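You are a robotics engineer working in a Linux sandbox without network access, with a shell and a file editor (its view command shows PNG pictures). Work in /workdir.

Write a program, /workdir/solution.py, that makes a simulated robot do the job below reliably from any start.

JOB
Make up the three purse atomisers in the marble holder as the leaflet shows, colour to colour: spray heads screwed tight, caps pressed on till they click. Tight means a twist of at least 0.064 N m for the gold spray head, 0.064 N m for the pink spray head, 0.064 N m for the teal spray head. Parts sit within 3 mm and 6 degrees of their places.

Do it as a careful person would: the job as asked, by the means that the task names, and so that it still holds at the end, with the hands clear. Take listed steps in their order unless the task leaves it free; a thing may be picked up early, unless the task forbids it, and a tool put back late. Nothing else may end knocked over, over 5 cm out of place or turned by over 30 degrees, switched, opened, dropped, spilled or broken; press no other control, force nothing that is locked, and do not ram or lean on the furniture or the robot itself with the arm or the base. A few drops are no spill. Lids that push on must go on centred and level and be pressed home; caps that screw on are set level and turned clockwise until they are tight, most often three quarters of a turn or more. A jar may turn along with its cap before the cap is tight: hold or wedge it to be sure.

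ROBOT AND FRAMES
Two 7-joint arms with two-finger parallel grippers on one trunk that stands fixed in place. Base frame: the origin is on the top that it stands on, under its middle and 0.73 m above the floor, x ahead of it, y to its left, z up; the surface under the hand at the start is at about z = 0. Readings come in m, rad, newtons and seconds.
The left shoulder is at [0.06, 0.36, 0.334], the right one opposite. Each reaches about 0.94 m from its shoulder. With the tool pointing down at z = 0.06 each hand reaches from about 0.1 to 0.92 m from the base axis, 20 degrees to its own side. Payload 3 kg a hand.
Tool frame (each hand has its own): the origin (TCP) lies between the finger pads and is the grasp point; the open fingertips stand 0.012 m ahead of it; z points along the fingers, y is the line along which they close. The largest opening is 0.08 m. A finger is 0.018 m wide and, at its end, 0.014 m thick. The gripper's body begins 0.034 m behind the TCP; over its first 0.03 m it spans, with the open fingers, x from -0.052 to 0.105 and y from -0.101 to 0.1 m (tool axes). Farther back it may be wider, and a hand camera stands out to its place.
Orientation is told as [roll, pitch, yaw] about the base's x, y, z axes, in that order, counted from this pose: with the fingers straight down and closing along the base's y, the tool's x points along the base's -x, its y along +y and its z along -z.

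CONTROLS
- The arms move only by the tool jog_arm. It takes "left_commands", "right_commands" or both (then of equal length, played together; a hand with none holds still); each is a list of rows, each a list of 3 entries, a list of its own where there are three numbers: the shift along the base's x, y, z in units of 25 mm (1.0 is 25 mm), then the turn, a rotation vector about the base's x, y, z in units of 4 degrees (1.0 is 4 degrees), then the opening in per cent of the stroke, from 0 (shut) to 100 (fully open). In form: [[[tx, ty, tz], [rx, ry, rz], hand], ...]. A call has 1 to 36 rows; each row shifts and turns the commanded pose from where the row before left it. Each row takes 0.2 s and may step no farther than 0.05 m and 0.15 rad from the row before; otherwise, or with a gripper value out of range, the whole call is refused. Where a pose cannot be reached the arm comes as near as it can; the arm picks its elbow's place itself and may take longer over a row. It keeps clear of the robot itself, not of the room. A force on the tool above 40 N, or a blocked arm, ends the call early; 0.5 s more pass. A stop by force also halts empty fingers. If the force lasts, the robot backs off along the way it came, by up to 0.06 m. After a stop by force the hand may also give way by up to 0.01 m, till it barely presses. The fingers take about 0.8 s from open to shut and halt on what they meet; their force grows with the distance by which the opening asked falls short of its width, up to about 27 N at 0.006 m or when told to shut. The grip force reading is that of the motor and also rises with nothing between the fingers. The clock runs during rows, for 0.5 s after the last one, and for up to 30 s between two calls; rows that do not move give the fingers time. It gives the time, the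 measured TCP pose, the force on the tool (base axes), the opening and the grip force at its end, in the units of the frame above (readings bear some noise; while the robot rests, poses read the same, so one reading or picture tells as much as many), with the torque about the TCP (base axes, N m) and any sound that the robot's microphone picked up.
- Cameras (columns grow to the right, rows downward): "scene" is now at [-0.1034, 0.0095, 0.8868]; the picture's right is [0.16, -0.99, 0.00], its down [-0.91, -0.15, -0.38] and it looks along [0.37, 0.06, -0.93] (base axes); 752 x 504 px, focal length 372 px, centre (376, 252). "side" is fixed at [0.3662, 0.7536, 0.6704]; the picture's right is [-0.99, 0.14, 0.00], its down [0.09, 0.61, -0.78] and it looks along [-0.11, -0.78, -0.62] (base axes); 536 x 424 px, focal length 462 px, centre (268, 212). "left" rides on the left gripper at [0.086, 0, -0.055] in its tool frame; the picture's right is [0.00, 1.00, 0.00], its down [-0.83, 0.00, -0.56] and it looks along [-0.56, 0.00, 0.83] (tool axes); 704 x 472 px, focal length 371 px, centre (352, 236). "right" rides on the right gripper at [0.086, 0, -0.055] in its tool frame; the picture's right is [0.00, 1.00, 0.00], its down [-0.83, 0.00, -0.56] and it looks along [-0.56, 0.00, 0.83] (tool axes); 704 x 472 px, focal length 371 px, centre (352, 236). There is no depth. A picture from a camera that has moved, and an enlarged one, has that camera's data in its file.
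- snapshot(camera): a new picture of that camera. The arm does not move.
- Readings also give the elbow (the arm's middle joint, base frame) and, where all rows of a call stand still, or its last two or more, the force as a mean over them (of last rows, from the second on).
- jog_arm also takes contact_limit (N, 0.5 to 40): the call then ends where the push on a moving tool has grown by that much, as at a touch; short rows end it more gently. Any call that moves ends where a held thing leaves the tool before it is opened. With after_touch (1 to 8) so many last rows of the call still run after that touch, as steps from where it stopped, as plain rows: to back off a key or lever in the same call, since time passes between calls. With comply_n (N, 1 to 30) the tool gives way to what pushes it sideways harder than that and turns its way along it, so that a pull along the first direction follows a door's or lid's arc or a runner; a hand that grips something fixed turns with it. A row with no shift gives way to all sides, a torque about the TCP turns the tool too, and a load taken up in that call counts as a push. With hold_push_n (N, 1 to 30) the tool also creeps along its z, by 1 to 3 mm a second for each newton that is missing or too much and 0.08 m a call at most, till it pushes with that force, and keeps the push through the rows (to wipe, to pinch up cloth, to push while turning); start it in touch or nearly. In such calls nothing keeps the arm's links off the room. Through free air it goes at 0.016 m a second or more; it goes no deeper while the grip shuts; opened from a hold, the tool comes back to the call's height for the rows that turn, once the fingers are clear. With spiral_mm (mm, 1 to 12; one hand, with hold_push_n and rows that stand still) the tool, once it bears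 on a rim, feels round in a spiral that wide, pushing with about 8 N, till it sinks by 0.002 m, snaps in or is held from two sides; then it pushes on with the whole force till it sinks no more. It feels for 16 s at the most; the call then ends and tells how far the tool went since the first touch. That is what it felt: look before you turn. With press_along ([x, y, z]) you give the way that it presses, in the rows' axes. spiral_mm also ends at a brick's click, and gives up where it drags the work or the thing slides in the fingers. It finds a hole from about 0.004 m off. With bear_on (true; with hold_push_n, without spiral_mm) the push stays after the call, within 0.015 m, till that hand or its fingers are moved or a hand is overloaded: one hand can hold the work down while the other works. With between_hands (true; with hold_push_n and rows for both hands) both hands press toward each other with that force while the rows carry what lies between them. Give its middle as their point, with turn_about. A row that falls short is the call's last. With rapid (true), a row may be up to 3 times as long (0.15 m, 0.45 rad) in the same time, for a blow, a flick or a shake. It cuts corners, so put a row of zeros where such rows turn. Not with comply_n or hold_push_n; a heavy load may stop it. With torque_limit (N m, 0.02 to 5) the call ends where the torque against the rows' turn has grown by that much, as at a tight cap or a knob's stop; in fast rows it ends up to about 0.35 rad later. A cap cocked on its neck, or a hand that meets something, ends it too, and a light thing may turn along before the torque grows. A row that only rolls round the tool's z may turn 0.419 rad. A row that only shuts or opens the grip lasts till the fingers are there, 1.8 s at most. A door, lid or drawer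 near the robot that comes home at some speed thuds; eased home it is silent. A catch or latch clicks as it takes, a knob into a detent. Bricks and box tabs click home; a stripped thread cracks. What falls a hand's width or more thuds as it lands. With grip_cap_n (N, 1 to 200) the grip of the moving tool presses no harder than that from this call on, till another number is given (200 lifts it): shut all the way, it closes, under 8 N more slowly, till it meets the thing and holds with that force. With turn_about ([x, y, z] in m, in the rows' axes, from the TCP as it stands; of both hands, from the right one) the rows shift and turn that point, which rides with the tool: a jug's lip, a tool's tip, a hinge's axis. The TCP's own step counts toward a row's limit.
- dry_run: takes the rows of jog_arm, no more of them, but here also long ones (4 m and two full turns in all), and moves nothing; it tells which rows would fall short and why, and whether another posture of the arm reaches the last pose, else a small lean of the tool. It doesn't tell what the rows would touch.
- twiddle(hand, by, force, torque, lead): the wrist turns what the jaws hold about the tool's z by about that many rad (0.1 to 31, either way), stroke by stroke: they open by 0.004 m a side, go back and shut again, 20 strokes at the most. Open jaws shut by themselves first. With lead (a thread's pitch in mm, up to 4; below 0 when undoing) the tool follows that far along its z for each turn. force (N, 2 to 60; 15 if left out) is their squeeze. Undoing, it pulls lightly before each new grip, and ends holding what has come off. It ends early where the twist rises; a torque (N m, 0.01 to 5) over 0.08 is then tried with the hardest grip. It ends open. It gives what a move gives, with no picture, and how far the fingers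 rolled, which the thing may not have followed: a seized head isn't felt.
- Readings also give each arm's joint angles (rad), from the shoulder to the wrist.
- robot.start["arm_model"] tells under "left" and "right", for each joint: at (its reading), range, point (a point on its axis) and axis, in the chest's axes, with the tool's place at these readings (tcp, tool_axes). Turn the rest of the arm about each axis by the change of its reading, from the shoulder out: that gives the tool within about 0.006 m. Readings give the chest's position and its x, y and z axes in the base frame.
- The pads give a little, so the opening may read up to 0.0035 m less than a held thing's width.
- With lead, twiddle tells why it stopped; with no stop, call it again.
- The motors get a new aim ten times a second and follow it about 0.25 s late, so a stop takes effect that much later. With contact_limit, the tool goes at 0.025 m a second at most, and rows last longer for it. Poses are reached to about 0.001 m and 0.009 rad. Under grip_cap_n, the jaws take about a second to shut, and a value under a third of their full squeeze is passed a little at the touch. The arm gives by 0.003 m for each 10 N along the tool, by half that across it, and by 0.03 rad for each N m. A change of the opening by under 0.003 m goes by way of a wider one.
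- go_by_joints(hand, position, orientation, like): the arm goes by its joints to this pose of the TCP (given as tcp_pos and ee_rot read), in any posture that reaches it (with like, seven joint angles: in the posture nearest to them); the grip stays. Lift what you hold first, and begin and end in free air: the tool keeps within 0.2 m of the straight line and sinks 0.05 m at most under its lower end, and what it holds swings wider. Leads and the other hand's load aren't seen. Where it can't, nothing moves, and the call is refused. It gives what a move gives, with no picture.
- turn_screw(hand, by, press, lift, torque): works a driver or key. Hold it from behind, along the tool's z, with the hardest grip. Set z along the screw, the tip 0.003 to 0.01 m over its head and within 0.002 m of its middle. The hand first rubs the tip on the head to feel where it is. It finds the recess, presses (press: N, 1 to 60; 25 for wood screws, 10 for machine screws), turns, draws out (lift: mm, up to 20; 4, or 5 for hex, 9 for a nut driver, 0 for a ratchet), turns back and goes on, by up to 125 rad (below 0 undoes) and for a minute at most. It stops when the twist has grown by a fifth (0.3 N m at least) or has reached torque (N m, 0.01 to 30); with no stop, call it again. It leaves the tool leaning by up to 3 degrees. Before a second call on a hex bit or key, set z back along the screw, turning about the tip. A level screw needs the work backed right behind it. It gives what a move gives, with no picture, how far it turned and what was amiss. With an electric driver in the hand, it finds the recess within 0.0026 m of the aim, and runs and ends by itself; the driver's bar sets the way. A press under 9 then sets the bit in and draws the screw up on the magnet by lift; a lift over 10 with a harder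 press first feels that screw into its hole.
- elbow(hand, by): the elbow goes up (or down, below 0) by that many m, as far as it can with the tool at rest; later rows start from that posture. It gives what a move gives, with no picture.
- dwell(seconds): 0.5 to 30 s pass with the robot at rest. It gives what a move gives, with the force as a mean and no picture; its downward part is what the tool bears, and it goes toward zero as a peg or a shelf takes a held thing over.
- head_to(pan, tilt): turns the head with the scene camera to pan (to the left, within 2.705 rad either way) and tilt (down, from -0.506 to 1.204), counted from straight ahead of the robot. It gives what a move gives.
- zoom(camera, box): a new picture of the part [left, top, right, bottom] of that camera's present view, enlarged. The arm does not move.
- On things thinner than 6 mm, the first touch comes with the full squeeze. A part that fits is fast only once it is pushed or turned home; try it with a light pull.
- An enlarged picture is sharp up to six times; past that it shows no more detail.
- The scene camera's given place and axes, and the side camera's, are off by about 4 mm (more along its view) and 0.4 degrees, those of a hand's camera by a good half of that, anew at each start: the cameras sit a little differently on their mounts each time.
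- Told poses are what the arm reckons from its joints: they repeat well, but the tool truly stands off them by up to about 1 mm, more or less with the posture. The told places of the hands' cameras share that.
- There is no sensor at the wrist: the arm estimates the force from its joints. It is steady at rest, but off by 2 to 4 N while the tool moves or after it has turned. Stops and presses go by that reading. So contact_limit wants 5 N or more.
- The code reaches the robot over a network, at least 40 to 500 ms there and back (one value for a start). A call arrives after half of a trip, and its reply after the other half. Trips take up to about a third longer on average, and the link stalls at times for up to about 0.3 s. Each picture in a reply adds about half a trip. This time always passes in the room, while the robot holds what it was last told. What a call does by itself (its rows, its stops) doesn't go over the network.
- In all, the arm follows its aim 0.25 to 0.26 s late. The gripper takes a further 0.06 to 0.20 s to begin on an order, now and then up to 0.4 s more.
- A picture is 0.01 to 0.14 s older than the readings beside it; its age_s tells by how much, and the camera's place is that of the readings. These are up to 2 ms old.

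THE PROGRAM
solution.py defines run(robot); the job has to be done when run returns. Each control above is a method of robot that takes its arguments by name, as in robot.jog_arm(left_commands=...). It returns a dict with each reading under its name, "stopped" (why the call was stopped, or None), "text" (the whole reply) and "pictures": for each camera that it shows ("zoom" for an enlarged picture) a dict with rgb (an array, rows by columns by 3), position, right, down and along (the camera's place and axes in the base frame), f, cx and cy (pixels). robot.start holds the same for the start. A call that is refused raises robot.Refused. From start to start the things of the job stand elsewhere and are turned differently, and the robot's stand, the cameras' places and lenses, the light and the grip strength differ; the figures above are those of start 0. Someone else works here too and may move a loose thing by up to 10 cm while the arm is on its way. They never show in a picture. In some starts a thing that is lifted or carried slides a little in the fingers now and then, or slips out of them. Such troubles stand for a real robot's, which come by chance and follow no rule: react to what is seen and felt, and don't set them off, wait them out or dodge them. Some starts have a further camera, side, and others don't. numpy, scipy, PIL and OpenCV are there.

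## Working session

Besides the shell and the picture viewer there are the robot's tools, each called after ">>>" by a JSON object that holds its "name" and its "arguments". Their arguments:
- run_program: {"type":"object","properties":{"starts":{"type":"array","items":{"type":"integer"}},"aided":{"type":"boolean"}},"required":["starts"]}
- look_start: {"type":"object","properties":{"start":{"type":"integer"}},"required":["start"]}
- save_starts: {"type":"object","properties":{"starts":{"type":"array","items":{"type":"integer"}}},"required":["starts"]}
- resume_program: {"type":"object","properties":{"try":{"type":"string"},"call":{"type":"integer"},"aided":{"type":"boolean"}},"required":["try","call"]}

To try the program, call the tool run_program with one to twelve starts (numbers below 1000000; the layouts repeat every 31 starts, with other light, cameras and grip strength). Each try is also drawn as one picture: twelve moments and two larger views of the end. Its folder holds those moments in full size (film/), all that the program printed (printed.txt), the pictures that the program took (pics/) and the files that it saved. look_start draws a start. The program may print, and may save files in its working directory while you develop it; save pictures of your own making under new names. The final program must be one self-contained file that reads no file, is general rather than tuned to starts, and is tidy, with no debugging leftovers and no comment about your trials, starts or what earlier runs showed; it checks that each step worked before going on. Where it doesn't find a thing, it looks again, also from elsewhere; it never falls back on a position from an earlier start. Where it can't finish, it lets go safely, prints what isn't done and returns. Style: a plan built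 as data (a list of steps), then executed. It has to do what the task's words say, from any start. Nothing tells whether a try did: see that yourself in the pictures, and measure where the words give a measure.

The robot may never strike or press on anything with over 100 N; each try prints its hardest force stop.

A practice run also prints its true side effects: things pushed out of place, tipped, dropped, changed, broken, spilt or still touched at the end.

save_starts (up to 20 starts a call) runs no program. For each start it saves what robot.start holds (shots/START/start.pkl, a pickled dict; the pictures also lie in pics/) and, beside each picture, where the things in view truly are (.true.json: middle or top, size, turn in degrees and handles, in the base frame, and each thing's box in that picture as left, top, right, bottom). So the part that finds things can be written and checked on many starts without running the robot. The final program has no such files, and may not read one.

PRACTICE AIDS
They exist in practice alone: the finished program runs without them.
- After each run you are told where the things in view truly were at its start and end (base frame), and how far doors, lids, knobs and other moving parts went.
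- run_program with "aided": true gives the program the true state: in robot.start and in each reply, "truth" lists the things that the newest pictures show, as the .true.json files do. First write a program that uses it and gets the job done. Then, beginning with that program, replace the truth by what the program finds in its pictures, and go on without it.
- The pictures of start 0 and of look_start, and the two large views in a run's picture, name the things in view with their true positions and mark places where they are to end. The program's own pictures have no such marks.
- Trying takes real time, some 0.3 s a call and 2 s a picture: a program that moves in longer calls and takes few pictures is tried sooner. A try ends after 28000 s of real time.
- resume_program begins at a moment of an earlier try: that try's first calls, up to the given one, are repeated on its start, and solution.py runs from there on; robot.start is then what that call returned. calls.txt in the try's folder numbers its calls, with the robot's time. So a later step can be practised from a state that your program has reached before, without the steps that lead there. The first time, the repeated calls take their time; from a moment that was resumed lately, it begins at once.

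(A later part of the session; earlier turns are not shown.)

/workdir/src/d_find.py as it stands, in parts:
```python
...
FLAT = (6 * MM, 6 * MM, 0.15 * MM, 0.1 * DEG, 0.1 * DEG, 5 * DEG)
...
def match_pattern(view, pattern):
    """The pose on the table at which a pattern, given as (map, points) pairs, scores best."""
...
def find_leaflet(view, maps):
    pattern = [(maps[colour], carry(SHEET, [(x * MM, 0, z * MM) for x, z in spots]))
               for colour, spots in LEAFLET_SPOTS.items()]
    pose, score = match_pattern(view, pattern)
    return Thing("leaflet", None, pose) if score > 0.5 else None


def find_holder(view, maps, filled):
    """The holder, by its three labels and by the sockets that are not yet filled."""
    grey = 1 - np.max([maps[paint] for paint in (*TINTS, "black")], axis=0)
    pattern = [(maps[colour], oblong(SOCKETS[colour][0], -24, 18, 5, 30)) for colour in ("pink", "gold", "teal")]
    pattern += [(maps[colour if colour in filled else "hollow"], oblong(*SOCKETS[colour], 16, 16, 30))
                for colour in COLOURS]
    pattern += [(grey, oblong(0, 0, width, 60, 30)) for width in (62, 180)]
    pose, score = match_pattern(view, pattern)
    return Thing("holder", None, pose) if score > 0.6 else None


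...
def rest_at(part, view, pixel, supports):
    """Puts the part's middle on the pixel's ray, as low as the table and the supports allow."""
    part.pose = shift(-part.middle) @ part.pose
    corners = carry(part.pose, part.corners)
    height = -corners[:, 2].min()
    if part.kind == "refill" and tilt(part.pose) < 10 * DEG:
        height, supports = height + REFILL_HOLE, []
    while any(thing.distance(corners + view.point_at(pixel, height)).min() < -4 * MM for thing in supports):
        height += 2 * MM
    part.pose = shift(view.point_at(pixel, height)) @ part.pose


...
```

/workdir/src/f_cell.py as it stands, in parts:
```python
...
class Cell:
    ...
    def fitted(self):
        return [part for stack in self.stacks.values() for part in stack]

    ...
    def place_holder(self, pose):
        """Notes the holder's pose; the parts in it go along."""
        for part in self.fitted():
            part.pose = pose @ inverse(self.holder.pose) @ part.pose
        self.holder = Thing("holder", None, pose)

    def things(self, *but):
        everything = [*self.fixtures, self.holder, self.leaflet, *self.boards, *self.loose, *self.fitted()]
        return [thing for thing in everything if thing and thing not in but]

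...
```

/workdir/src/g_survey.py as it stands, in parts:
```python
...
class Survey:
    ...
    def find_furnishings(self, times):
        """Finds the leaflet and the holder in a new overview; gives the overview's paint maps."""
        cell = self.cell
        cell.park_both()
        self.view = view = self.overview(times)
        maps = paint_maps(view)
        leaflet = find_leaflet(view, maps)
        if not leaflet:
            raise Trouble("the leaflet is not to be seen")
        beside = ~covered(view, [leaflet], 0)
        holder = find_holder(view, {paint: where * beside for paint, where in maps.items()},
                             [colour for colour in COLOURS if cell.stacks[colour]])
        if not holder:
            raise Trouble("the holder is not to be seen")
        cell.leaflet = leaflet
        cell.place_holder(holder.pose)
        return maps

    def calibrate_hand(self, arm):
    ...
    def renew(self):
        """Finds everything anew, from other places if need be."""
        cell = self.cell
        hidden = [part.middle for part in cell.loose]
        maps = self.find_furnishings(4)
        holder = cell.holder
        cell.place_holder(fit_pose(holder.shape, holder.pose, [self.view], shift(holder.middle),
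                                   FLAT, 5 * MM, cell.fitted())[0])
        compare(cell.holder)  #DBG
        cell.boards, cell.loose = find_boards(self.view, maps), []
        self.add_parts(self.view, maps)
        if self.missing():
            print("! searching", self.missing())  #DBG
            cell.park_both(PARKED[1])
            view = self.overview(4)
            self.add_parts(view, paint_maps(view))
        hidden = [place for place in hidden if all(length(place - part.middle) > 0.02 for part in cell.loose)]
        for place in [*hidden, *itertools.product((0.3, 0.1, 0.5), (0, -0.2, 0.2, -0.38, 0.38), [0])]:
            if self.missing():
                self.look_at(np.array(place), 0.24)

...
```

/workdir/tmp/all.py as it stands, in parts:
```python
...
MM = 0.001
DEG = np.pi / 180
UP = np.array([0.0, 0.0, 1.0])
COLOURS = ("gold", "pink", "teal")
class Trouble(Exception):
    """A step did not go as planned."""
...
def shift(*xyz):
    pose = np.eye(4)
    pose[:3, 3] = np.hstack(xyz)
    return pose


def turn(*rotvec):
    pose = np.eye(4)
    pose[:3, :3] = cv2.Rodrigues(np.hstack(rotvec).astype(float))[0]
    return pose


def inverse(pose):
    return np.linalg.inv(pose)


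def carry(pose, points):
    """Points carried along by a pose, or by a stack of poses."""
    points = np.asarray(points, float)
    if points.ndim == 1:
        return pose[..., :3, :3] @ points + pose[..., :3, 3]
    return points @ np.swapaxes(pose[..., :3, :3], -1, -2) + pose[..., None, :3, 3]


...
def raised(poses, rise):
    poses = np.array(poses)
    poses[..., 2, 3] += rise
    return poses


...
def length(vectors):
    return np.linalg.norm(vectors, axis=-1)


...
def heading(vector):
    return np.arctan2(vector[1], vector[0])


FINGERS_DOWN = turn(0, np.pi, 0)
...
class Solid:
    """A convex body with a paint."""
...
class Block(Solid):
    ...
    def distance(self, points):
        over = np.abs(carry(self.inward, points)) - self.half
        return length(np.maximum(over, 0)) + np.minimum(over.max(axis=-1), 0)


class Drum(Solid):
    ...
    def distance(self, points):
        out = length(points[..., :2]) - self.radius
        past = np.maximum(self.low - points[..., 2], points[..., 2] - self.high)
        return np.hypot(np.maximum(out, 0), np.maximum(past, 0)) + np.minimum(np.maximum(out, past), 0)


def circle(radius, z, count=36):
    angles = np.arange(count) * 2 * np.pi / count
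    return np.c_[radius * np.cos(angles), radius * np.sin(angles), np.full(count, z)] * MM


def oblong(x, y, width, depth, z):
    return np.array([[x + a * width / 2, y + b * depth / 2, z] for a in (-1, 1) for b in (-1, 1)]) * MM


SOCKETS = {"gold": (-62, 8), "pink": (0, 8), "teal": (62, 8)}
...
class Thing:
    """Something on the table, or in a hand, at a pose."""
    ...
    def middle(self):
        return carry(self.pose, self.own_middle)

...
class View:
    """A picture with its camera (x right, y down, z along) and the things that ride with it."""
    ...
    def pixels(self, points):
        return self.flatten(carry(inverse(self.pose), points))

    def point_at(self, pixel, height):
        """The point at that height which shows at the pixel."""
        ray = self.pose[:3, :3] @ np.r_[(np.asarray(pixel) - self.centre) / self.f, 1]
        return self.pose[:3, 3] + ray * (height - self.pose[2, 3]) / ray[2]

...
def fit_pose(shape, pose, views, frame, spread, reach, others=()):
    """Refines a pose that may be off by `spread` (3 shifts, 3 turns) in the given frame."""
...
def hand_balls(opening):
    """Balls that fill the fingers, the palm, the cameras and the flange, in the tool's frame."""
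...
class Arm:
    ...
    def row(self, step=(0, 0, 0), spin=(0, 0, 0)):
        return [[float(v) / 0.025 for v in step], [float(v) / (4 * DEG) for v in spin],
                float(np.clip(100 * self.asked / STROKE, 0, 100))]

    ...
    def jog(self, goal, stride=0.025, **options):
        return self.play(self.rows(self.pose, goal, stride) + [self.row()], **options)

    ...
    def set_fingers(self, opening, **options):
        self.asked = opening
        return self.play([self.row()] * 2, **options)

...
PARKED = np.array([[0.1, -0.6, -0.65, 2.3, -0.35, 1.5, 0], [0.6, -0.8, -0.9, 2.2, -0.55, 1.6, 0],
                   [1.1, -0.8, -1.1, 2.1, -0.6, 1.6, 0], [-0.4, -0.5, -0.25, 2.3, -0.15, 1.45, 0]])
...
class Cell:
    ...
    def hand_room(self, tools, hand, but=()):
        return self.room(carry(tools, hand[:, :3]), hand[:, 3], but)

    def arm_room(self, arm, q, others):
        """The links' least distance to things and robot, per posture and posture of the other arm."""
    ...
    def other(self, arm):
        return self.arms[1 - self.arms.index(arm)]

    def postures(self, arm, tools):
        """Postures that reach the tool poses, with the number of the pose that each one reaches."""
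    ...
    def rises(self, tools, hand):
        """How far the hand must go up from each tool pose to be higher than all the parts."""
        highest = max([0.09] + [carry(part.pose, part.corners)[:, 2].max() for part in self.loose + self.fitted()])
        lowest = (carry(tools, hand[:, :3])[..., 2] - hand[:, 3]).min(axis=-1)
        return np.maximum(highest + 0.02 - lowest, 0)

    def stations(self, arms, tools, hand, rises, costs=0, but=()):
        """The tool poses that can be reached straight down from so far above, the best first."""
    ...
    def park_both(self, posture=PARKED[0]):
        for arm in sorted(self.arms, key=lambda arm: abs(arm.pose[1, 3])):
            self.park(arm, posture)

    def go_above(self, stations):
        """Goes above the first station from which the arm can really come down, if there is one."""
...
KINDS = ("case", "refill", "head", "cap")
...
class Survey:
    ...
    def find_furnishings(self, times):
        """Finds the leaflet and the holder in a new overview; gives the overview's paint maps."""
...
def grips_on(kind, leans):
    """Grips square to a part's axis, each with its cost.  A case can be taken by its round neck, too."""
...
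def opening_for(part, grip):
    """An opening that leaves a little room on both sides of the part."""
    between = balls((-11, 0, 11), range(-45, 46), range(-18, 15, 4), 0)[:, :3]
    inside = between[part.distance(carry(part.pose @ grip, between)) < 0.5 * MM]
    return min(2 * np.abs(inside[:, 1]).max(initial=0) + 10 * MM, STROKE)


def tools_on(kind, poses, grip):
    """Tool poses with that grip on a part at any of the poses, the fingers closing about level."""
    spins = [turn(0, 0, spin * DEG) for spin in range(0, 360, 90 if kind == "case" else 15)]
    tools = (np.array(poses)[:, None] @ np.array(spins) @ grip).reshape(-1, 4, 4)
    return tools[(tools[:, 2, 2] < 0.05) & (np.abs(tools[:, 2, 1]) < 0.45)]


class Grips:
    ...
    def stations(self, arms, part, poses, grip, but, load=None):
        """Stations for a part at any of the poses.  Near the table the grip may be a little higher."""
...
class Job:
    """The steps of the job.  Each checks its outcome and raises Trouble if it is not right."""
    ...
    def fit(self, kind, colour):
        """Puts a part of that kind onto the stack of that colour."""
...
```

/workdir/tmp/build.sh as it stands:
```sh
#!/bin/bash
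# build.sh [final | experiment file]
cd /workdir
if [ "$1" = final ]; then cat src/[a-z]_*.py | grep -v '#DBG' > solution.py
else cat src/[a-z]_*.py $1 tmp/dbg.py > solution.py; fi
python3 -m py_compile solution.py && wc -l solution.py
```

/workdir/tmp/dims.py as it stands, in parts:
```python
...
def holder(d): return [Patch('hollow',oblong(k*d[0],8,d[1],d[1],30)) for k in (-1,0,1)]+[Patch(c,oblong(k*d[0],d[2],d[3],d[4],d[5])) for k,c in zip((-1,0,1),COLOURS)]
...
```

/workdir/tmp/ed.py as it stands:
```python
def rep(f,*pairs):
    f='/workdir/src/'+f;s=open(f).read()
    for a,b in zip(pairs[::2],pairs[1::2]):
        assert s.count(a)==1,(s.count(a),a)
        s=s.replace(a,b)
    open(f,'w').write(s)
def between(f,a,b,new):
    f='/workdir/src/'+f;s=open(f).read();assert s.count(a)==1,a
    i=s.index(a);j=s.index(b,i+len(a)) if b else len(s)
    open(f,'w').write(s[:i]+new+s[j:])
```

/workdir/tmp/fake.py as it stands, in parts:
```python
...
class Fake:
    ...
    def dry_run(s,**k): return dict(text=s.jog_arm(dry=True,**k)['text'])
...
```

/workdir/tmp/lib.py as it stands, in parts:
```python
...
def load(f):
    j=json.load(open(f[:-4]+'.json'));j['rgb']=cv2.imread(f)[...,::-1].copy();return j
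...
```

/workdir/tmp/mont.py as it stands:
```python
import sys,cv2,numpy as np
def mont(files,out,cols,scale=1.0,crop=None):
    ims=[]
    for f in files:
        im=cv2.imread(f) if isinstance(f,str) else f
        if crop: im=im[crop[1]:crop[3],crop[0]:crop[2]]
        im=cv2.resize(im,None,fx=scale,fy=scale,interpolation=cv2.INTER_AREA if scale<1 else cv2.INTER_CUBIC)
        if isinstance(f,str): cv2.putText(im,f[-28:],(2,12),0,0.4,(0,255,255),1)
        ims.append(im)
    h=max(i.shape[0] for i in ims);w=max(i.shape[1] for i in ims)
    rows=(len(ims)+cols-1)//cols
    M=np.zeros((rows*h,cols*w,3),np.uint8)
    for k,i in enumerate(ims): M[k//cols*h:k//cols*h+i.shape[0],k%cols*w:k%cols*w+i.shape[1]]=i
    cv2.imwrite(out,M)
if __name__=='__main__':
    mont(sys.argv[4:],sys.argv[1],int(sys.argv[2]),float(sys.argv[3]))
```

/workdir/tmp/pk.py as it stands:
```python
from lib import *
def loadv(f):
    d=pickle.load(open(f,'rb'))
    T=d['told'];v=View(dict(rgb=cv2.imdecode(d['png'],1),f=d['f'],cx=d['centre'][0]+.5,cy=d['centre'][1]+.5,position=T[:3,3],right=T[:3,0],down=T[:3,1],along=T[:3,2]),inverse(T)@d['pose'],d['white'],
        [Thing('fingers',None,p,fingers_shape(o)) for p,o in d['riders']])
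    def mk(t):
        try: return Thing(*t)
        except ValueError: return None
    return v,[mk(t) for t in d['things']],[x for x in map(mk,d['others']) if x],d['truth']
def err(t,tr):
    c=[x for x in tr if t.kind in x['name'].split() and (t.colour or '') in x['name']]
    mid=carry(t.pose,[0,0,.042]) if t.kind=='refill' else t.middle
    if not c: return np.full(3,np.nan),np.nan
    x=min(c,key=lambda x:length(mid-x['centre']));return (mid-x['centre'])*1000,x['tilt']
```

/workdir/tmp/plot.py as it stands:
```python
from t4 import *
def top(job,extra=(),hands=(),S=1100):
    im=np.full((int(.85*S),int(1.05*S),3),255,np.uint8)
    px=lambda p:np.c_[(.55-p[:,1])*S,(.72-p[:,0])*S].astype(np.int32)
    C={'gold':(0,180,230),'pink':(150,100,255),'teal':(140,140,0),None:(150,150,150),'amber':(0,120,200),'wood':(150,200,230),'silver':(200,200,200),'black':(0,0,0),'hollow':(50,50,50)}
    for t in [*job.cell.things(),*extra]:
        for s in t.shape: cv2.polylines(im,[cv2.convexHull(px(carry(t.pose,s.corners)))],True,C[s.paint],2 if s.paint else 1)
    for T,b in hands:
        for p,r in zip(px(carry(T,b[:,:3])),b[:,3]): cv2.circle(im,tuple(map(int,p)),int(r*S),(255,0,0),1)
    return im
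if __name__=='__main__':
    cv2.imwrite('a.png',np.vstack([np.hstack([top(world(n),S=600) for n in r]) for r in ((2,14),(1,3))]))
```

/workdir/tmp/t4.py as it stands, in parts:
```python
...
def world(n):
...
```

```bash
cd /workdir/tmp && python3 - <<'E'
from ed import *
rep('d_find.py','''    while any(thing.distance(corners + view.point_at(pixel, height)).min() < -4 * MM for thing in supports):
''','''    while any(thing.distance(np.maximum(corners + view.point_at(pixel, height), (-1, -1, 8 * MM))).min() < -4 * MM
              for thing in supports):
''','''    pattern += [(maps[colour if colour in filled else "hollow"], oblong(*SOCKETS[colour], 16, 16, 30))
                for colour in COLOURS]
''','''    pattern += [(maps[colour], oblong(*SOCKETS[colour], 16, 16, 45)) if colour in filled else
                (maps["hollow"], oblong(*SOCKETS[colour], 16, 16, 30)) for colour in COLOURS]
''','''"""The holder, by its three labels and by the sockets that are not yet filled."""''','''"""The holder's pose, by its three labels and by its sockets or the cases in them, and a score."""''',
'''    pose, score = match_pattern(view, pattern)
    return Thing("holder", None, pose) if score > 0.6 else None
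''','''    return match_pattern(view, pattern)
''')
rep('g_survey.py','''        holder = find_holder(view, {paint: where * beside for paint, where in maps.items()},
                             [colour for colour in COLOURS if cell.stacks[colour]])
        if not holder:
            raise Trouble("the holder is not to be seen")
        cell.leaflet = leaflet
        cell.place_holder(holder.pose)
        return maps
''','''        pose, score = find_holder(view, {paint: where * beside for paint, where in maps.items()},
                                  [colour for colour in COLOURS if cell.stacks[colour]])
        if self.calibrated:
            fits = [fit_pose(cell.filled_holder(), guess, [view], guess, FLAT, reach * MM)
                    for guess, reach in ((cell.holder.pose, 4), (pose, 6), (pose, 20))]
            pose, (score,) = max(fits, key=lambda fit: fit[1])
            print("holder fits", [fit[1] for fit in fits])  #DBG
        if score < 0.55:
            raise Trouble("the holder is not to be seen")
        cell.leaflet = leaflet
        cell.place_holder(pose)
        return maps
''','''        holder = cell.holder
        cell.place_holder(fit_pose(holder.shape, holder.pose, [self.view], shift(holder.middle),
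                                   FLAT, 5 * MM, cell.fitted())[0])
''','')
rep('f_cell.py','    def things(self, *but):','''    def filled_holder(self):
        """The shape of the holder with the parts in it."""
        inward = inverse(self.holder.pose)
        return [*self.holder.shape, *(Solid(piece.paint, carry(inward @ part.pose, piece.corners))
                                      for part in self.fitted() if part.kind != "refill" for piece in part.solids)]

    def things(self, *but):''')
E
cat t4.py; (python3 t4.py $(seq 0 15) > /tmp/a.txt & python3 t4.py $(seq 16 30) > /tmp/b.txt; wait); cat /tmp/a.txt /tmp/b.txt | cut -c1-200
```

```text
# offline feasibility of upright layouts
from lib import *
class R:
    Refused=KeyError
    def __init__(s,n): s.start=pickle.load(open(f'/workdir/shots/{n}/start.pkl','rb'))
def world(n):
    job=Job(R(n));c=job.cell
    for x in truth(n):
        w=x['name'].split();k='board' if 'board' in w else w[-1];col=w[0] if w[0] in COLOURS else None
        p=np.array(x['centre']);Y=turn(0,0,x['yaw']*DEG)
        if k=='leaflet':
            t=Thing(k,None,Y);t.pose=shift(p[:2],0)@Y@shift(0,-0.088,0);c.leaflet=t
            v=View(job.robot.start['pictures']['scene']);v.white=white_of(v.rgb);l=find_leaflet(v,paint_maps(v))
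            if l and 0: print(six(inverse(t.pose)@l.pose))
        elif k=='holder': c.holder=Thing(k,None,shift(p[:2],0)@Y)
        elif k=='board': c.boards.append(Thing(k,None,shift(p[:2],0)@Y))
        else:
            Y=turn(0,0,{0:176,1:-60,9:122,11:8,19:-62,20:-115,22:0}.get(n%31,x['yaw'])*DEG) if x['tilt']>20 else Y
            t=Thing(k,col,Y@turn(0,x['tilt']*DEG,0));t.pose=shift(p-t.middle)@t.pose;c.loose.append(t)
    for a in c.arms: a.q=PARKED[0].copy()
    return job
if __name__=='__main__':
  for n in map(int,sys.argv[1:]):
    job=world(n);c=job.cell;t0=time.time();out=[]
    for kind,col in itertools.product(KINDS,COLOURS):
        ps=[p for p in c.loose if (p.kind,p.colour)==part_key(kind,col)]
        w=None
        for p in ps:
            w=job.grips.fitting_ways(p,col);w=w and (w[0].grip,w)
            if w: break
        if not ps: p=Thing(kind,col,np.eye(4));out.append('?')
        else:
            c.loose.remove(p)
            out.append(f"{w[1][0].arm.side[0]}{180-tilt(w[0])/DEG:.0f}/{w[1][0].cost:.1f}"+("" if w[1][0].parked[0]==.1 else f"p{w[1][0].parked[0]}") if w else f'NONE({col} {kind} {tilt(p.pose)/DEG:.0f})')
        p.pose=c.seat(kind,col);c.stacks[col].append(p)
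        if kind=='head':
            hand=swept(hand_balls(.04),np.linspace(0,1.6,7))
            for h in (.026,.0165):
                tools=tools_on('head',[p.pose],shift(0,0,h)@FINGERS_DOWN)
                st=c.stations(c.arms,tools,hand,c.rises(tools,hand),but=c.stacks[col]);out[-1]+=f's{len(st)}'
            p.pose=raised(p.pose,-.003)
    print(n,' '.join(out),round(time.time()-t0),flush=True)
0 r0/1.7 r10/2.4 r0/1.7 r30/4.1 r0/2.6p0.6 r0/1.4 NONE(gold head 100)s48s48 l0/1.9s48s48 l0/2.3p0.6s48s48 l10/2.4 l10/3.7p0.6 r0/1.7 11
1 r0/1.7 r10/6.9p0.6 r0/1.9 r0/3.3p0.6 r0/1.8p0.6 r0/1.6 r0/1.7s48s48 l0/2.2p0.6s48s48 l0/1.7s48s48 l20/4.1 NONE(pink cap 90) r20/3.5 9
2 NONE(gold case 0) r10/3.2p0.6 r0/1.7 r0/1.8p0.6 r0/1.5 r0/1.4 l0/1.7s48s48 l0/2.0s48s48 l0/1.9s48s48 l0/1.7 l0/1.7 l0/1.6 10
3 r10/7.0p1.1 r0/1.9 r0/1.8 r0/2.6p0.6 r0/1.8p0.6 r0/1.6 r0/2.0s48s48 l30/3.9s48s48 l0/1.7s48s48 r0/1.7 l0/2.7p0.6 l0/1.7 9
4 r0/2.1 r0/2.1 r10/7.2p0.6 r0/2.0 r0/1.6 r0/1.4 l0/1.7s48s48 l0/1.7s48s48 l10/3.2s48s48 l0/1.6 l0/1.7 l0/1.7 10
5 r10/4.2p0.6 r0/2.4 r0/1.7 r0/1.5 r0/1.4 r0/1.4 NONE(gold head 0)s48s48 l0/1.7s48s48 l0/1.7s48s48 r10/3.8 l0/1.7 r0/1.8 10
6 r0/1.7 l0/1.7 l0/1.7 r0/1.5 r0/1.4 r0/1.5 l20/4.0s48s48 r0/1.7s48s48 l0/1.7s48s48 l0/1.7 l0/1.7 r0/2.2 11
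7 r0/1.7 r0/2.9 r0/1.9 r0/2.0p0.6 r0/1.5 r0/1.5 l10/2.5s48s48 l0/2.1s48s48 l0/1.8s48s48 l0/3.4 l0/1.7 r0/2.3 10
8 r0/1.7 r0/2.3p0.6 r0/1.8 r0/1.5 r0/1.4 r0/1.4 l0/1.8s48s48 l0/1.8s48s48 l0/1.7s48s48 l10/3.9p0.6 r0/1.6 l0/1.7 11
9 r10/2.9 l0/1.7 r10/7.1p0.6 r0/1.6 r0/1.4 r0/1.5 l10/2.4s48s48 r0/1.7s48s48 l20/3.0s48s48 l0/1.7 l0/1.7 NONE(teal cap 90) 10
10 r0/6.2p0.6 r0/1.8 r0/1.8 r0/1.5 r0/1.5 r0/1.5 r0/1.7s48s48 r0/1.8s48s48 l10/3.2s48s48 r0/1.6 r0/1.7 l0/2.2 11
11 l0/3.4 r0/1.7 r10/6.8 r0/1.5 r0/1.5 r0/1.8 r0/1.7s42s26 l10/2.6s48s47 l0/1.9s48s47 r0/1.6 l0/2.2 NONE(teal cap 90) 10
12 r0/1.7 r0/1.7 r0/1.7 r0/2.4p0.6 r0/1.7p0.6 r0/1.4 l0/1.7s48s48 r0/1.7s48s48 r0/1.7s48s48 l0/1.7 l0/1.7 l0/1.7 10
13 r20/3.8p0.6 r0/1.9 r0/1.9 r0/1.4 r0/1.5 r0/1.5 l0/1.8s48s48 l0/1.7s48s48 l10/3.1p0.6s48s48 r0/1.6 l0/1.7 l0/1.6 14
14 r0/1.8 r0/1.7 r0/1.7 r0/1.7p0.6 r0/1.4 r0/1.5 l20/3.3s48s48 l0/1.7s48s48 l0/1.7s48s48 r0/2.2 l0/1.8 l0/1.8 13
15 r0/1.7 r20/5.2 r0/1.7 r0/1.4 r0/1.4 r0/1.4 r0/2.3s48s48 r0/1.7s48s48 l0/1.7s48s48 l0/1.7 l20/3.0 l0/2.1 13
16 l0/1.6 r0/1.7 r0/1.7 r0/1.7p0.6 r0/1.4 r0/1.5 l0/1.7s48s48 r0/1.7s48s48 l0/1.7s48s48 l0/1.8 l0/1.7 l10/3.0p0.6 12
17 l0/1.7 r0/1.8 r10/6.8p0.6 r0/1.8 r0/1.6 r0/1.5 l0/1.7s48s48 l10/2.3s48s48 r0/1.7s48s48 l0/2.1 l0/1.7 r0/1.7 11
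18 r0/2.1 r20/4.0p0.6 r0/1.8 r0/1.6 r0/1.5 r0/1.4 l0/1.8s48s48 r0/1.7s48s48 r0/1.7s48s48 l0/2.4 l20/3.0 l0/1.7 9
19 r0/1.8 r20/7.0 r0/1.7 r10/3.6p1.1 r0/1.7p0.6 r0/1.4 NONE(gold head 101)s48s48 r0/2.0s48s48 l0/2.6s48s48 l0/2.0 NONE(pink cap 0) l10/3.2p0.6 8
20 NONE(gold case 90) r0/2.9p0.6 l0/1.6 r0/1.7p0.6 r0/1.4 r0/1.5 r0/1.8s48s48 l0/1.7s48s48 l0/1.7s48s48 l0/1.8 l10/3.3 l0/1.6 11
21 r0/6.1p0.6 l0/1.7 l0/1.7 r0/1.4 r0/1.5 r0/1.5 NONE(gold head 101)s48s48 r10/3.3s48s48 l0/1.7s48s48 r0/1.6 l0/1.6 l10/3.2p0.6 9
22 r20/7.8p0.6 l0/1.9 NONE(teal case 68) r0/3.2p0.6 r0/1.7p0.6 r0/1.5 l0/2.1s48s48 r0/3.3s48s48 l10/2.2s48s48 r0/1.9 r0/2.0 l0/1.8 11
23 r0/1.7 l0/1.7 r0/2.4 r0/1.5 r0/1.5 r0/1.6 l0/1.9s48s48 l0/1.7s48s48 l10/2.6s48s48 r0/1.6 l10/2.4 l0/1.7 10
24 l0/2.0 r0/3.3 r20/8.0p0.6 r0/2.7p0.6 r0/1.7 r0/1.5 l10/2.2s45s45 l0/1.8s48s48 r0/1.9s48s48 l0/1.6 l10/2.8 l0/2.4p0.6 9
25 r0/1.7 l0/1.7 r0/3.0p0.6 r0/1.5 r0/1.5 r0/1.5 r0/2.0s48s48 l0/1.7s48s48 l0/1.8s48s48 l0/1.7 l0/1.7 l0/2.0p0.6 10
26 r0/1.7 r0/1.7 r0/2.2 r0/1.7p0.6 r0/1.4 r0/1.4 l0/1.8s48s48 l0/2.4s48s48 r0/1.9s48s48 l10/3.0p1.1 r20/5.0 l0/2.6p1.1 9
27 r0/1.8 r0/1.7 r0/1.7 r0/1.6 r0/1.4 r0/1.4 l20/3.2p0.6s48s48 l0/1.8s48s48 l0/1.7s48s48 r0/1.6 l0/2.1 r0/1.7 10
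28 r0/1.7 r0/1.8 r0/1.7 r10/3.5p0.6 r0/2.0p0.6 r0/1.5 r0/1.7s24s24 r0/2.0s47s47 r0/1.8s48s48 l20/3.9p0.6 l10/2.7p0.6 l0/1.8 9
29 r10/2.8p0.6 r0/1.8 l0/1.8 r0/1.5 r0/1.5 r0/1.7 l20/2.8s48s48 l0/1.9s48s48 l0/1.7s48s48 r0/1.6 l0/1.8 r0/2.0 13
30 r0/2.2 r0/1.7 r0/1.7 r20/3.5 r0/1.7p0.6 r0/1.4 l10/3.5p0.6s48s48 l0/2.6s48s48 l0/1.7s48s48 l20/3.2 l0/1.7 l0/1.6 12
```

```bash
cd /workdir/tmp && cat > t16.py <<'E'
from t4 import *
for n,kind,col in ((19,'cap','pink'),(5,'head','gold')):
    job=world(n);c=job.cell;p=[p for p in c.loose if (p.kind,p.colour)==(kind,col)][0]
    c.loose=[q for q in c.loose if (KINDS.index(q.kind),COLOURS.index(q.colour or 'gold'))>=(KINDS.index(kind),COLOURS.index(col))]
    print(n,p.middle,[(t.kind,round(float(t.distance(p.middle[None])[0])*1000)) for t in c.things(p) if t.distance(p.middle[None])[0]<.08])
    for lean in (0,10,20,30,40,47,55,70,-20,-30,-40,-55):
        g=grips_on(kind,[lean])[0][1];T=tools_on(kind,[p.pose],g);h=hand_balls(opening_for(p,g));R=c.rises(T,h)
        r=np.min([c.hand_room(raised(T,s*R),h,[p]) for s in np.linspace(0,1,11)],0)
        out=[]
        for a in c.arms:
            if (r>.003).any():
                q,w=c.postures(a,T[r>.003]);out.append((len(q),len(q) and round(c.arm_room(a,q,PARKED).max()*1000)))
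        print(' ',lean,round(r.max()*1000,1),(r>.003).sum(),out,len(job.grips.stations(c.arms,p,[p.pose],g,[p])))
E
python3 t16.py
```

```text
19 [ 0.142 -0.253  0.019] [('arm foot', 33), ('board', 33)]
  0 -20.5 0 [] 0
  10 -10.8 0 [] 0
  20 0.0 0 [] 0
  30 2.8 0 [] 0
  40 -1.7 0 [] 0
  47 -12.5 0 [] 0
  55 -27.8 0 [] 0
  70 -54.5 0 [] 0
  -20 -19.7 0 [] 0
  -30 -13.6 0 [] 0
  -40 -4.5 0 [] 0
  -55 -2.1 0 [] 0
5 [ 0.144 -0.272  0.022] [('arm foot', 19), ('cap', 65)]
  0 -33.9 0 [] 0
  10 -22.6 0 [] 0
  20 -13.4 0 [] 0
  30 -1.8 0 [] 0
  40 -1.6 0 [] 0
  47 -8.7 0 [] 0
  55 -24.0 0 [] 0
  70 -50.7 0 [] 0
  -20 -32.6 0 [] 0
  -30 -27.1 0 [] 0
  -40 -18.2 0 [] 0
  -55 0.1 0 [] 0
```

```bash
cd /workdir/tmp && python3 - <<'E'
from t4 import *
from pk import loadv
ims=[]
for n in (5,19):
    job=world(n);c=job.cell
    for cam in ('scene','side'):
        if cam not in job.robot.start['pictures']: continue
        v=View(job.robot.start['pictures'][cam]);z=4
        im=cv2.resize(v.rgb[...,::-1],None,fx=z,fy=z,interpolation=cv2.INTER_CUBIC);f=c.fixtures[2]
        for h in (0,180):
            cv2.polylines(im,[((v.pixels(carry(f.pose,circle(102,h)))+.5)*z).astype(np.int32)],True,(0,0,255),1)
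        x,y=(v.pixels([.1,-.3,.06])*z).astype(int);ims.append(im[max(y-220,0):max(y-220,0)+440,x-260:x+260])
mont(ims,'/tmp/m.png',3,.8)
E
```

```text
(no output)
```

View /tmp/m.png

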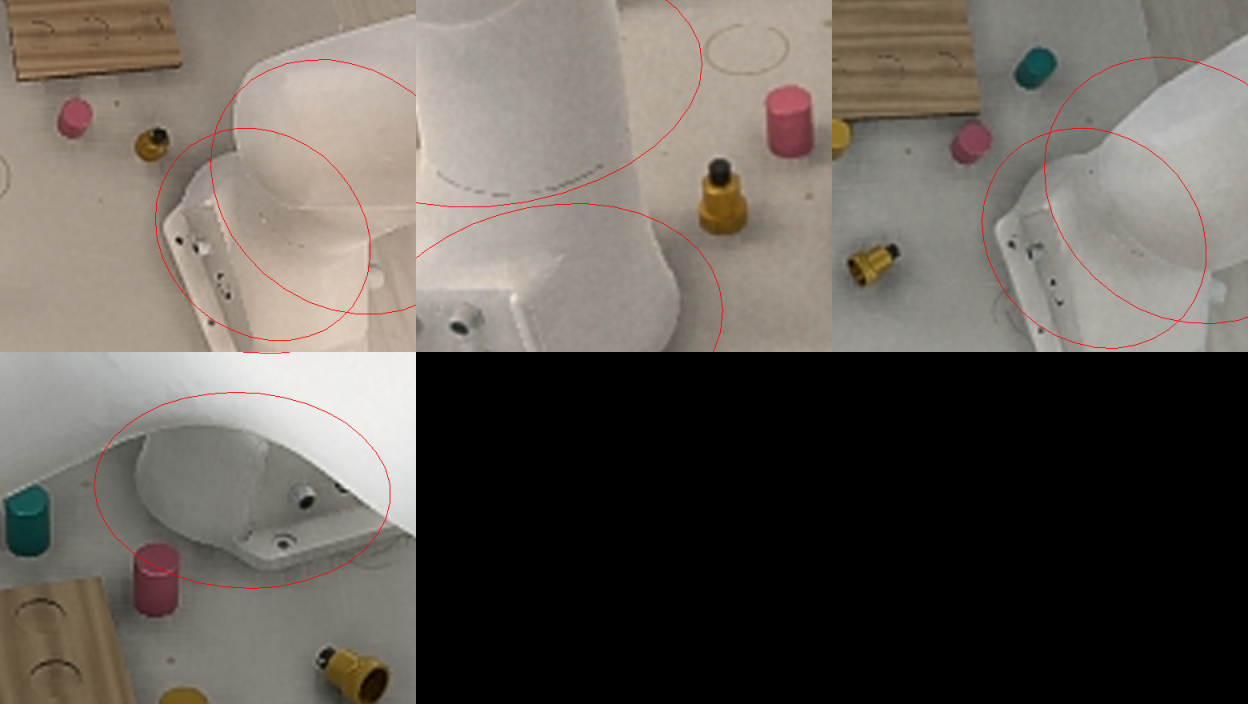

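```bash
cd /workdir/tmp && grep -l bound.pkl *.py; cat x3.py; cat t10.py t11.py | head -40; head -30 ../runs/013_start9/log.txt | cut -c1-200
```

```text
t7.py
t8.py

def run(robot):
    job=Job(robot);c=job.cell;rng=np.random.default_rng(1);L=[]
    for arm in c.arms:
        arm.jog(raised(arm.pose, 0.04));arm.jog(shift(min(0.5 - arm.pose[0, 3], 0), 0, 0.42 - arm.pose[2, 3]) @ arm.pose, 0.04)
    job.survey.find_furnishings(2)
    a=c.arms[1];hand=hand_balls(.04);a.asked=.04
    st=c.go_above(c.stations([a],np.array([shift(.35,0.03,.17)@FINGERS_DOWN]),hand,0))
    p0=a.pose[:3,3].copy();cmd=np.zeros(3)
    def step(d):
        d=np.array(d)*MM;cmd[:]+=d;a.play([a.row(d),a.row()]);print('step',d*1000,'dev',(a.pose[:3,3]-p0-cmd)*1000,six(a.pose@FINGERS_DOWN)[3:])
    for d in [(0,0,0)]*2+[(.25,0,0)]*6+[(-.25,0,0)]*6+[(0,.25,0)]*6+[(0,-.25,0)]*6+[(0,0,0)]*2+[(0,0,-1)]*6+[(0,0,1)]*4+[(0,0,-4)]*3+[(3,0,0),(-3,0,0),(0,3,0),(0,-3,0)]: step(d)
    for k in range(36):
        T=[np.array([.06,.36,.1]),np.array([0,0,.1]),np.array([.06,-.36,.1])][k%3]
        P=[(.26,.2,.18),(.24,0,.18),(.3,-.12,.18)][k%3]
        c.park(c.arms[0],PARKED[(k//12)])
        tool=shift(P)@turn(0,0,rng.random()*6.28)@turn(0,-rng.choice([0,0,20,40])*DEG,0)@FINGERS_DOWN
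        ss=c.stations([a],tool[None],hand,0)
        if not ss or not c.travel(a,ss[0].above): continue
        for j in range(5):
            aim=T+rng.normal(0,1,3)*(.07,.07,.05);d=aim-a.pose[:3,3]
            t=robot.dry_run(right_commands=[a.row(d/30)]*30)['text']
            L.append(dict(k=k,q=a.q,oq=c.arms[0].q,pose=a.pose,d=d,text=t))
    pickle.dump(L,open('dry.pkl','wb'));c.park_both()
from pk import *
ims=[]
for f in ['012_start2/v245_023','012_start2/v375_045','012_start6/v431_064','012_start3/v312_049']:
  for f in glob.glob('/workdir/runs/'+f[:-3]+'*_align.pkl'):
    v,(p,b),o,tr=loadv(f);T=v.riders[0].pose
    p.pose=T@inverse(grips_on(p.kind,[0])[0][1])
    p.pose,sh=fit_pose(p.shape,p.pose,[v],T,IN_HAND,4*MM,o);print(sh,six(inverse(T)@p.pose))
    l,u=np.moveaxis(v.tones[...,:2]@turn(0,0,HUES[p.colour or 'amber'])[:2,:2],-1,0)
    ims.append(np.vstack([draw(v,[p])[:,200:500],cv2.cvtColor(np.clip((l-abs(u))*300,0,255).astype(np.uint8),cv2.COLOR_GRAY2BGR)[:,200:500]]))
cv2.imwrite('/tmp/m.png',np.hstack(ims))
from plot import *
ims=[]
for n,kind,col in ((0,'head','gold'),(1,'cap','pink')):
    job=world(n);c=job.cell
    for k,cc in itertools.product(KINDS,COLOURS):
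        p=[p for p in c.loose if (p.kind,p.colour)==part_key(k,cc)][0]
        if (k,cc)==(kind,col):break
        c.loose.remove(p);p.pose=c.seat(k,cc);c.stacks[cc].append(p)
    hand=hand_balls(MEASURES[kind].opening);o=''
    for _,g in grips_on(kind,CARRYING_LEANS):
        T=tools_on(kind,[p.pose],g)
        if len(T): o+=f' {six(g@FINGERS_DOWN)[4]:.0f}:{max(c.hand_room(raised(T,r),hand,[p]).max() for r in (0,.0065))*1000:.0f}/{len(job.grips.stations(c.arms,kind,[p.pose],g,[p]))}'
    print(n,o,[len(job.grips.fitting_ways(p,col,job.grips.resting_poses(p,l))) for l in SET_DOWN_TILTS[kind]])
    ims.append(top(job,S=600))
cv2.imwrite('/tmp/m.png',np.hstack(ims))
step [0. 0. 0.] dev [0. 0. 0.] [ 0.   -0.11  0.  ]
step [0. 0. 0.] dev [0. 0. 0.] [ 0.   -0.11  0.  ]
step [0.25 0.   0.  ] dev [-0.25  0.    0.  ] [ 0.   -0.11  0.  ]
step [0.25 0.   0.  ] dev [ 0.7  0.  -0.2] [ 0.   -0.11  0.  ]
step [0.25 0.   0.  ] dev [ 0.45  0.   -0.1 ] [ 0.   -0.11  0.  ]
step [0.25 0.   0.  ] dev [ 0.2  0.  -0.1] [ 0.   -0.11  0.  ]
step [0.25 0.   0.  ] dev [-0.05  0.   -0.1 ] [ 0.   -0.11  0.  ]
step [0.25 0.   0.  ] dev [-0.3  0.  -0.1] [ 0.   -0.11  0.  ]
step [-0.25  0.    0.  ] dev [-0.05  0.   -0.1 ] [ 0.   -0.11  0.  ]
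step [-0.25  0.    0.  ] dev [ 0.2  0.  -0.1] [ 0.   -0.11  0.  ]
step [-0.25  0.    0.  ] dev [ 0.45  0.   -0.1 ] [ 0.   -0.11  0.  ]
step [-0.25  0.    0.  ] dev [ 0.7  0.  -0.1] [ 0.   -0.11  0.  ]
step [-0.25  0.    0.  ] dev [ 0.95  0.   -0.1 ] [ 0.   -0.11  0.  ]
step [-0.25  0.    0.  ] dev [0.2 0.1 0.1] [ 0.   -0.11  0.  ]
step [0.   0.25 0.  ] dev [ 0.2  -0.15  0.  ] [ 0.   -0.11  0.  ]
step [0.   0.25 0.  ] dev [ 0.2 -0.4  0. ] [ 0.   -0.11  0.  ]
step [0.   0.25 0.  ] dev [ 0.2  -0.65  0.  ] [ 0.   -0.11  0.  ]
step [0.   0.25 0.  ] dev [0.2 0.2 0.1] [ 0.   -0.11  0.  ]
step [0.   0.25 0.  ] dev [ 0.2  -0.05  0.1 ] [ 0.   -0.11  0.  ]
step [0.   0.25 0.  ] dev [ 0.2 -0.3  0.1] [ 0.   -0.11  0.  ]
step [ 0.   -0.25  0.  ] dev [ 0.2  -0.05  0.1 ] [ 0.   -0.11  0.  ]
step [ 0.   -0.25  0.  ] dev [0.2 0.2 0.1] [ 0.   -0.11  0.  ]
step [ 0.   -0.25  0.  ] dev [0.2  0.45 0.1 ] [ 0.   -0.11  0.  ]
step [ 0.   -0.25  0.  ] dev [ 0.1 -0.4 -0.2] [ 0.   -0.11  0.  ]
step [ 0.   -0.25  0.  ] dev [ 0.   -0.05 -0.2 ] [ 0.   -0.11  0.  ]
step [ 0.   -0.25  0.  ] dev [ 0.1  0.2 -0.2] [ 0.   -0.11  0.  ]
step [0. 0. 0.] dev [ 0.1  0.2 -0.2] [ 0.   -0.11  0.  ]
step [0. 0. 0.] dev [ 0.   0.2 -0.2] [ 0.   -0.11  0.  ]
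step [ 0.  0. -1.] dev [ 0.2  0.  -0.5] [-0.11 -0.11 -0.  ]
step [ 0.  0. -1.] dev [ 0.  -0.1 -0.3] [ 0.   -0.11  0.  ]
```

```bash
cd /workdir/tmp && cat t13.py | head -12; python3 - <<'E'
from lib import *
L=pickle.load(open('../runs/013_start9/dry.pkl','rb'));h=hand_balls(.04);out=[]
print([l['text'] for l in L if 'short' in l['text']][0][:500])
for l in L:
    m=re.search(r'[Rr]ows? (\d+)',l['text'])
    if l['k']%3==1 or 'short' not in l['text']: continue
    T=shift(l['d']*(int(m[1])-1)/30)@l['pose'];P=carry(T,h[:,:3])-(.06,.36*(1-l['k']%3),0);d=length(P[:,:2])-h[:,3];i=d.argmin()
    out.append((l['k']%3,round(d[i]*1000),round(P[i,2]*1000),round(heading(P[i])/DEG),round(h[i,2]*1000),re.findall(r'short.*?:(.{0,22})',l['text'])[:1]))
print(len(out));print(' '.join(str(o[:5]) for o in sorted(out) if o[1]<130))
E
```

```text
from t4 import *
ims=[];S=270
for n in range(31):
    job=world(n);v=View(job.robot.start['pictures']['scene'])
    Y,X=np.meshgrid(np.arange(.7,-.7,-1/S),np.arange(.9,.42,-1/S))
    im=np.clip(sample(v.rgb,v.pixels(np.dstack([X,Y,0*X]).reshape(-1,3)).reshape(*X.shape,2))[...,::-1]*1.2,0,255).astype(np.uint8).copy()
    for x in(.6,.7,.8): im[int((.9-x)*S),::6]=(0,0,255)
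    for p in carry(job.cell.leaflet.pose,[[-.21,0,0],[.21,0,0],[-.21,.19,0],[.21,.19,0]]): cv2.circle(im,(int((.7-p[1])*S),int((.9-p[0])*S)),2,(255,0,0),-1)
    cv2.putText(im,str(n),(2,12),0,.45,(0,255,255));ims.append(im)
ims.append(0*im);cv2.imwrite('/tmp/m.png',np.vstack([np.hstack(ims[k:k+4]) for k in range(0,32,4)]))
right hand would fall short: row 21, 22, 23, 24, 25, 26, 27, 28, 29, 30 (row 21: the arm would meet the robot's body; short by 0.006 m and 0.0 rad; no clear posture reaches the last pose from here)
102
(0, 51, 243, -74, -66) (0, 53, 234, -62, -66) (0, 57, 274, -74, -135) (0, 58, 261, -26, -135) (0, 60, 209, -88, -66) (0, 60, 299, -17, -135) (0, 61, 206, -52, -42) (0, 61, 264, -66, -135) (0, 63, 256, -42, -85) (0, 64, 194, -94, -42) (0, 65, 200, -75, -42) (0, 66, 211, -54, -85) (0, 67, 189, -59, -66) (0, 67, 249, -53, -85) (0, 67, 259, -19, -135) (0, 68, 182, -39, -42) (0, 68, 185, -52, -42) (0, 68, 198, -13, -42) (0, 68, 217, -51, -66) (0, 68, 236, -30, -85) (0, 69, 184, 1, -42) (0, 70, 206, -31, -85) (0, 73, 278, -14, -135) (0, 74, 183, -7, -42) (0, 75, 241, -49, -85) (0, 78, 253, -19, -135) (0, 79, 256, -41, -85) (0, 82, 247, -9, -135) (0, 83, 309, -28, -135) (0, 84, 279, -19, -135) (0, 86, 191, -59, -49) (0, 88, 163, -49, -42) (0, 88, 196, -12, -42) (0, 89, 179, -15, -49) (0, 91, 169, -45, -42) (0, 92, 216, -35, -49) (0, 93, 165, -33, 8) (0, 96, 195, -63, -42) (0, 98, 203, -45, -49) (0, 100, 77, -18, -42) (0, 100, 192, -28, -49) (0, 100, 232, -42, -49) (0, 104, 138, -21, 8) (0, 106, 148, -33, 8) (0, 107, 136, -49, 8) (0, 107, 144, -60, 8) (0, 107, 167, -1, -42) (0, 107, 224, -46, -49) (0, 109, 132, -26, 8) (0, 110, 148, -49, 8) (0, 113, 148, -28, 8) (0, 115, 172, 26, -42) (0, 127, 289, 9, -135) (2, 95, 167, 80, -42) (2, 101, 199, 74, -42) (2, 104, 161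, 49, 8) (2, 104, 219, 68, -42) (2, 105, 144, 78, -42) (2, 111, 155, 47, 8) (2, 116, 139, 53, -42) (2, 118, 74, 39, 8) (2, 118, 126, 68, 8) (2, 120, 97, 46, 8) (2, 121, 87, 34, 8) (2, 124, 109, 42, 8) (2, 129, 198, 35, -42)
```

```bash
cd /workdir/tmp && cat > x4.py <<'E'

def run(robot):
    job=Job(robot);c=job.cell;L=[]
    for arm in c.arms:
        arm.jog(raised(arm.pose, 0.04));arm.jog(shift(min(0.5 - arm.pose[0, 3], 0), 0, 0.42 - arm.pose[2, 3]) @ arm.pose, 0.04)
    job.survey.find_furnishings(2)
    hand=hand_balls(.04)
    for a,sg in ((c.arms[0],-1),(c.arms[1],1)):
        a.set_fingers(.04);foot=np.array([.06,.36*sg,0])
        for hd in (15,50,85):
            Z=turn(0,0,-sg*hd*DEG);u=Z[:3,0]
            for lean in (0,25,50):
                R=Z@turn(0,0,np.pi)@turn(0,-lean*DEG,0)@FINGERS_DOWN
                st=c.go_above(c.stations([a],np.array([shift(foot+.18*u+.18*UP)@R]),hand,0))
                if not st: print('! none',a.side,hd,lean);continue
                for z in (.025,.05,.08,.11,.14):
                    T=shift(foot+.17*u+z*UP)@R
                    t=robot.dry_run(**{a.side+'_commands':[a.row((T-a.pose)[:3,3]/4)]*4+[a.row(-.003*u)]*32})['text']
                    L.append(dict(side=a.side,hd=hd,lean=lean,z=z,T=T,u=u,text=t,q=a.q,oq=c.other(a).q,foot=foot))
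        c.park_both()
    pickle.dump(L,open('dry.pkl','wb'))
E
./build.sh tmp/x4.py
```

```text
1829 solution.py
```

>>> {"name": "run_program", "arguments": {"starts": [5], "aided": true}}

```text
start 5: the program ran to its end; ended at 104 s after 117 calls; force stops 0; side effects: none; picture: runs/016_start5/film.png
truly, at the start (base frame, m): marble holder middle [0.36, 0.017, 0.015], turned 11.0 degrees; gold atomiser case middle [0.227, 0.351, 0.035], turned 8.0 degrees; perfume refill middle [0.307, 0.264, 0.046], turned -96.0 degrees; pink atomiser case middle [0.199, 0.219, 0.035], turned 13.0 degrees; perfume refill middle [0.301, 0.209, 0.046], turned -96.0 degrees; teal atomiser case middle [0.33, 0.345, 0.035], turned 119.0 degrees; perfume refill middle [0.295, 0.153, 0.046], turned -96.0 degrees; gold spray head middle [0.144, -0.272, 0.022], turned 155.0 degrees; gold atomiser cap middle [0.127, 0.008, 0.019], turned -29.0 degrees; pink spray head middle [0.377, -0.089, 0.022], turned -17.0 degrees; pink atomiser cap middle [0.175, -0.198, 0.019], turned -41.0 degrees; teal spray head middle [0.218, -0.069, 0.022], turned 91.0 degrees; teal atomiser cap middle [0.435, -0.384, 0.019], turned 96.0 degrees; purse spray leaflet middle [0.597, 0.024, 0.133], turned -91.0 degrees; refill board middle [0.34, 0.204, 0.008], turned -96.0 degrees; cap board middle [0.31, -0.235, 0.006], turned -90.0 degrees
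truly, at the end (base frame, m): marble holder middle [0.36, 0.017, 0.015], turned 11.0 degrees; gold atomiser case middle [0.227, 0.351, 0.035], turned 8.0 degrees; perfume refill middle [0.307, 0.264, 0.046], turned -96.0 degrees; pink atomiser case middle [0.199, 0.219, 0.035], turned 13.0 degrees; perfume refill middle [0.301, 0.209, 0.046], turned -96.0 degrees; teal atomiser case middle [0.33, 0.345, 0.035], turned 119.0 degrees; perfume refill middle [0.295, 0.153, 0.046], turned -96.0 degrees; gold spray head middle [0.144, -0.272, 0.022], turned 155.0 degrees; gold atomiser cap middle [0.127, 0.008, 0.019], turned -29.0 degrees; pink spray head middle [0.377, -0.089, 0.022], turned -17.0 degrees; pink atomiser cap middle [0.175, -0.198, 0.019], turned -41.0 degrees; teal spray head middle [0.218, -0.069, 0.022], turned 91.0 degrees; teal atomiser cap middle [0.435, -0.384, 0.019], turned 96.0 degrees
! none left 85 25
! none left 85 50
! none right 85 25
! none right 85 50
real 126 cpu 2
```

```bash
cd /workdir/tmp && python3 - <<'E'
from lib import *
L=pickle.load(open('../runs/016_start5/dry.pkl','rb'));h=hand_balls(.04);last=None
for l in L:
    key=(l['side'][0],l['hd'],l['lean'],round(float(l['oq'][0]),1))
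    if key!=last: print('\n',key,end=' ');last=key
    m=re.search(r'\(row (\d+): (.*?); short by ([\d.]+)',l['text'])
    if not m: print('free',end=' | ');continue
    s=(int(m[1])-4)*.003-float(m[3]);T=shift(-l['u']*s)@l['T'];P=carry(T,h[:,:3])-l['foot'];d=length(P[:,:2])-h[:,3];i=d.argmin()
    print(f"r{170-s*1000:.0f} d{d[i]*1000:.0f}@{P[i,2]*1000:.0f}",m[2][-4:],end=' | ')
E
```

```text
 ('l', 15, 0, 0.6) r155 d102@74 body | r155 d102@99 body | r155 d102@129 body | r122 d69@159  arm | r122 d69@189  arm | 
 ('l', 15, 25, 0.6) r131 d103@89 body | r131 d103@114 body | r131 d103@144 body | r116 d88@174 body | r116 d88@204 body | 
 ('l', 15, 50, 0.6) r104 d93@24 body | r116 d105@49 body | r116 d105@79 body | r116 d105@109 body | r116 d105@139 body | 
 ('l', 50, 0, 0.6) free | free | free | free | free | 
 ('l', 50, 25, 0.6) free | free | free | free | free | 
 ('l', 50, 50, 0.6) free | free | free | free | free | 
 ('l', 85, 0, 1.1) r155 d102@74 body | r155 d102@99 body | r155 d102@129 body | r119 d66@159  arm | r119 d66@189  arm | 
 ('r', 15, 0, 0.6) r152 d99@74 body | r152 d99@99 body | r152 d99@129 body | r122 d69@159  arm | r122 d69@189  arm | 
 ('r', 15, 25, 0.6) r131 d103@89 body | r131 d103@114 body | r131 d103@144 body | r113 d85@174 body | r113 d85@204 body | 
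 ('r', 15, 50, 0.6) r107 d96@24 body | r116 d105@49 body | r116 d105@79 body | r116 d105@109 body | r116 d105@139 body | 
 ('r', 50, 0, 0.6) free | free | free | free | free | 
 ('r', 50, 25, 0.6) free | free | free | free | free | 
 ('r', 50, 50, 0.6) free | free | free | free | free | 
 ('r', 85, 0, 1.1) r155 d102@74 body | r155 d102@99 body | r155 d102@129 body | r119 d66@159  arm | r119 d66@189  arm | 
```

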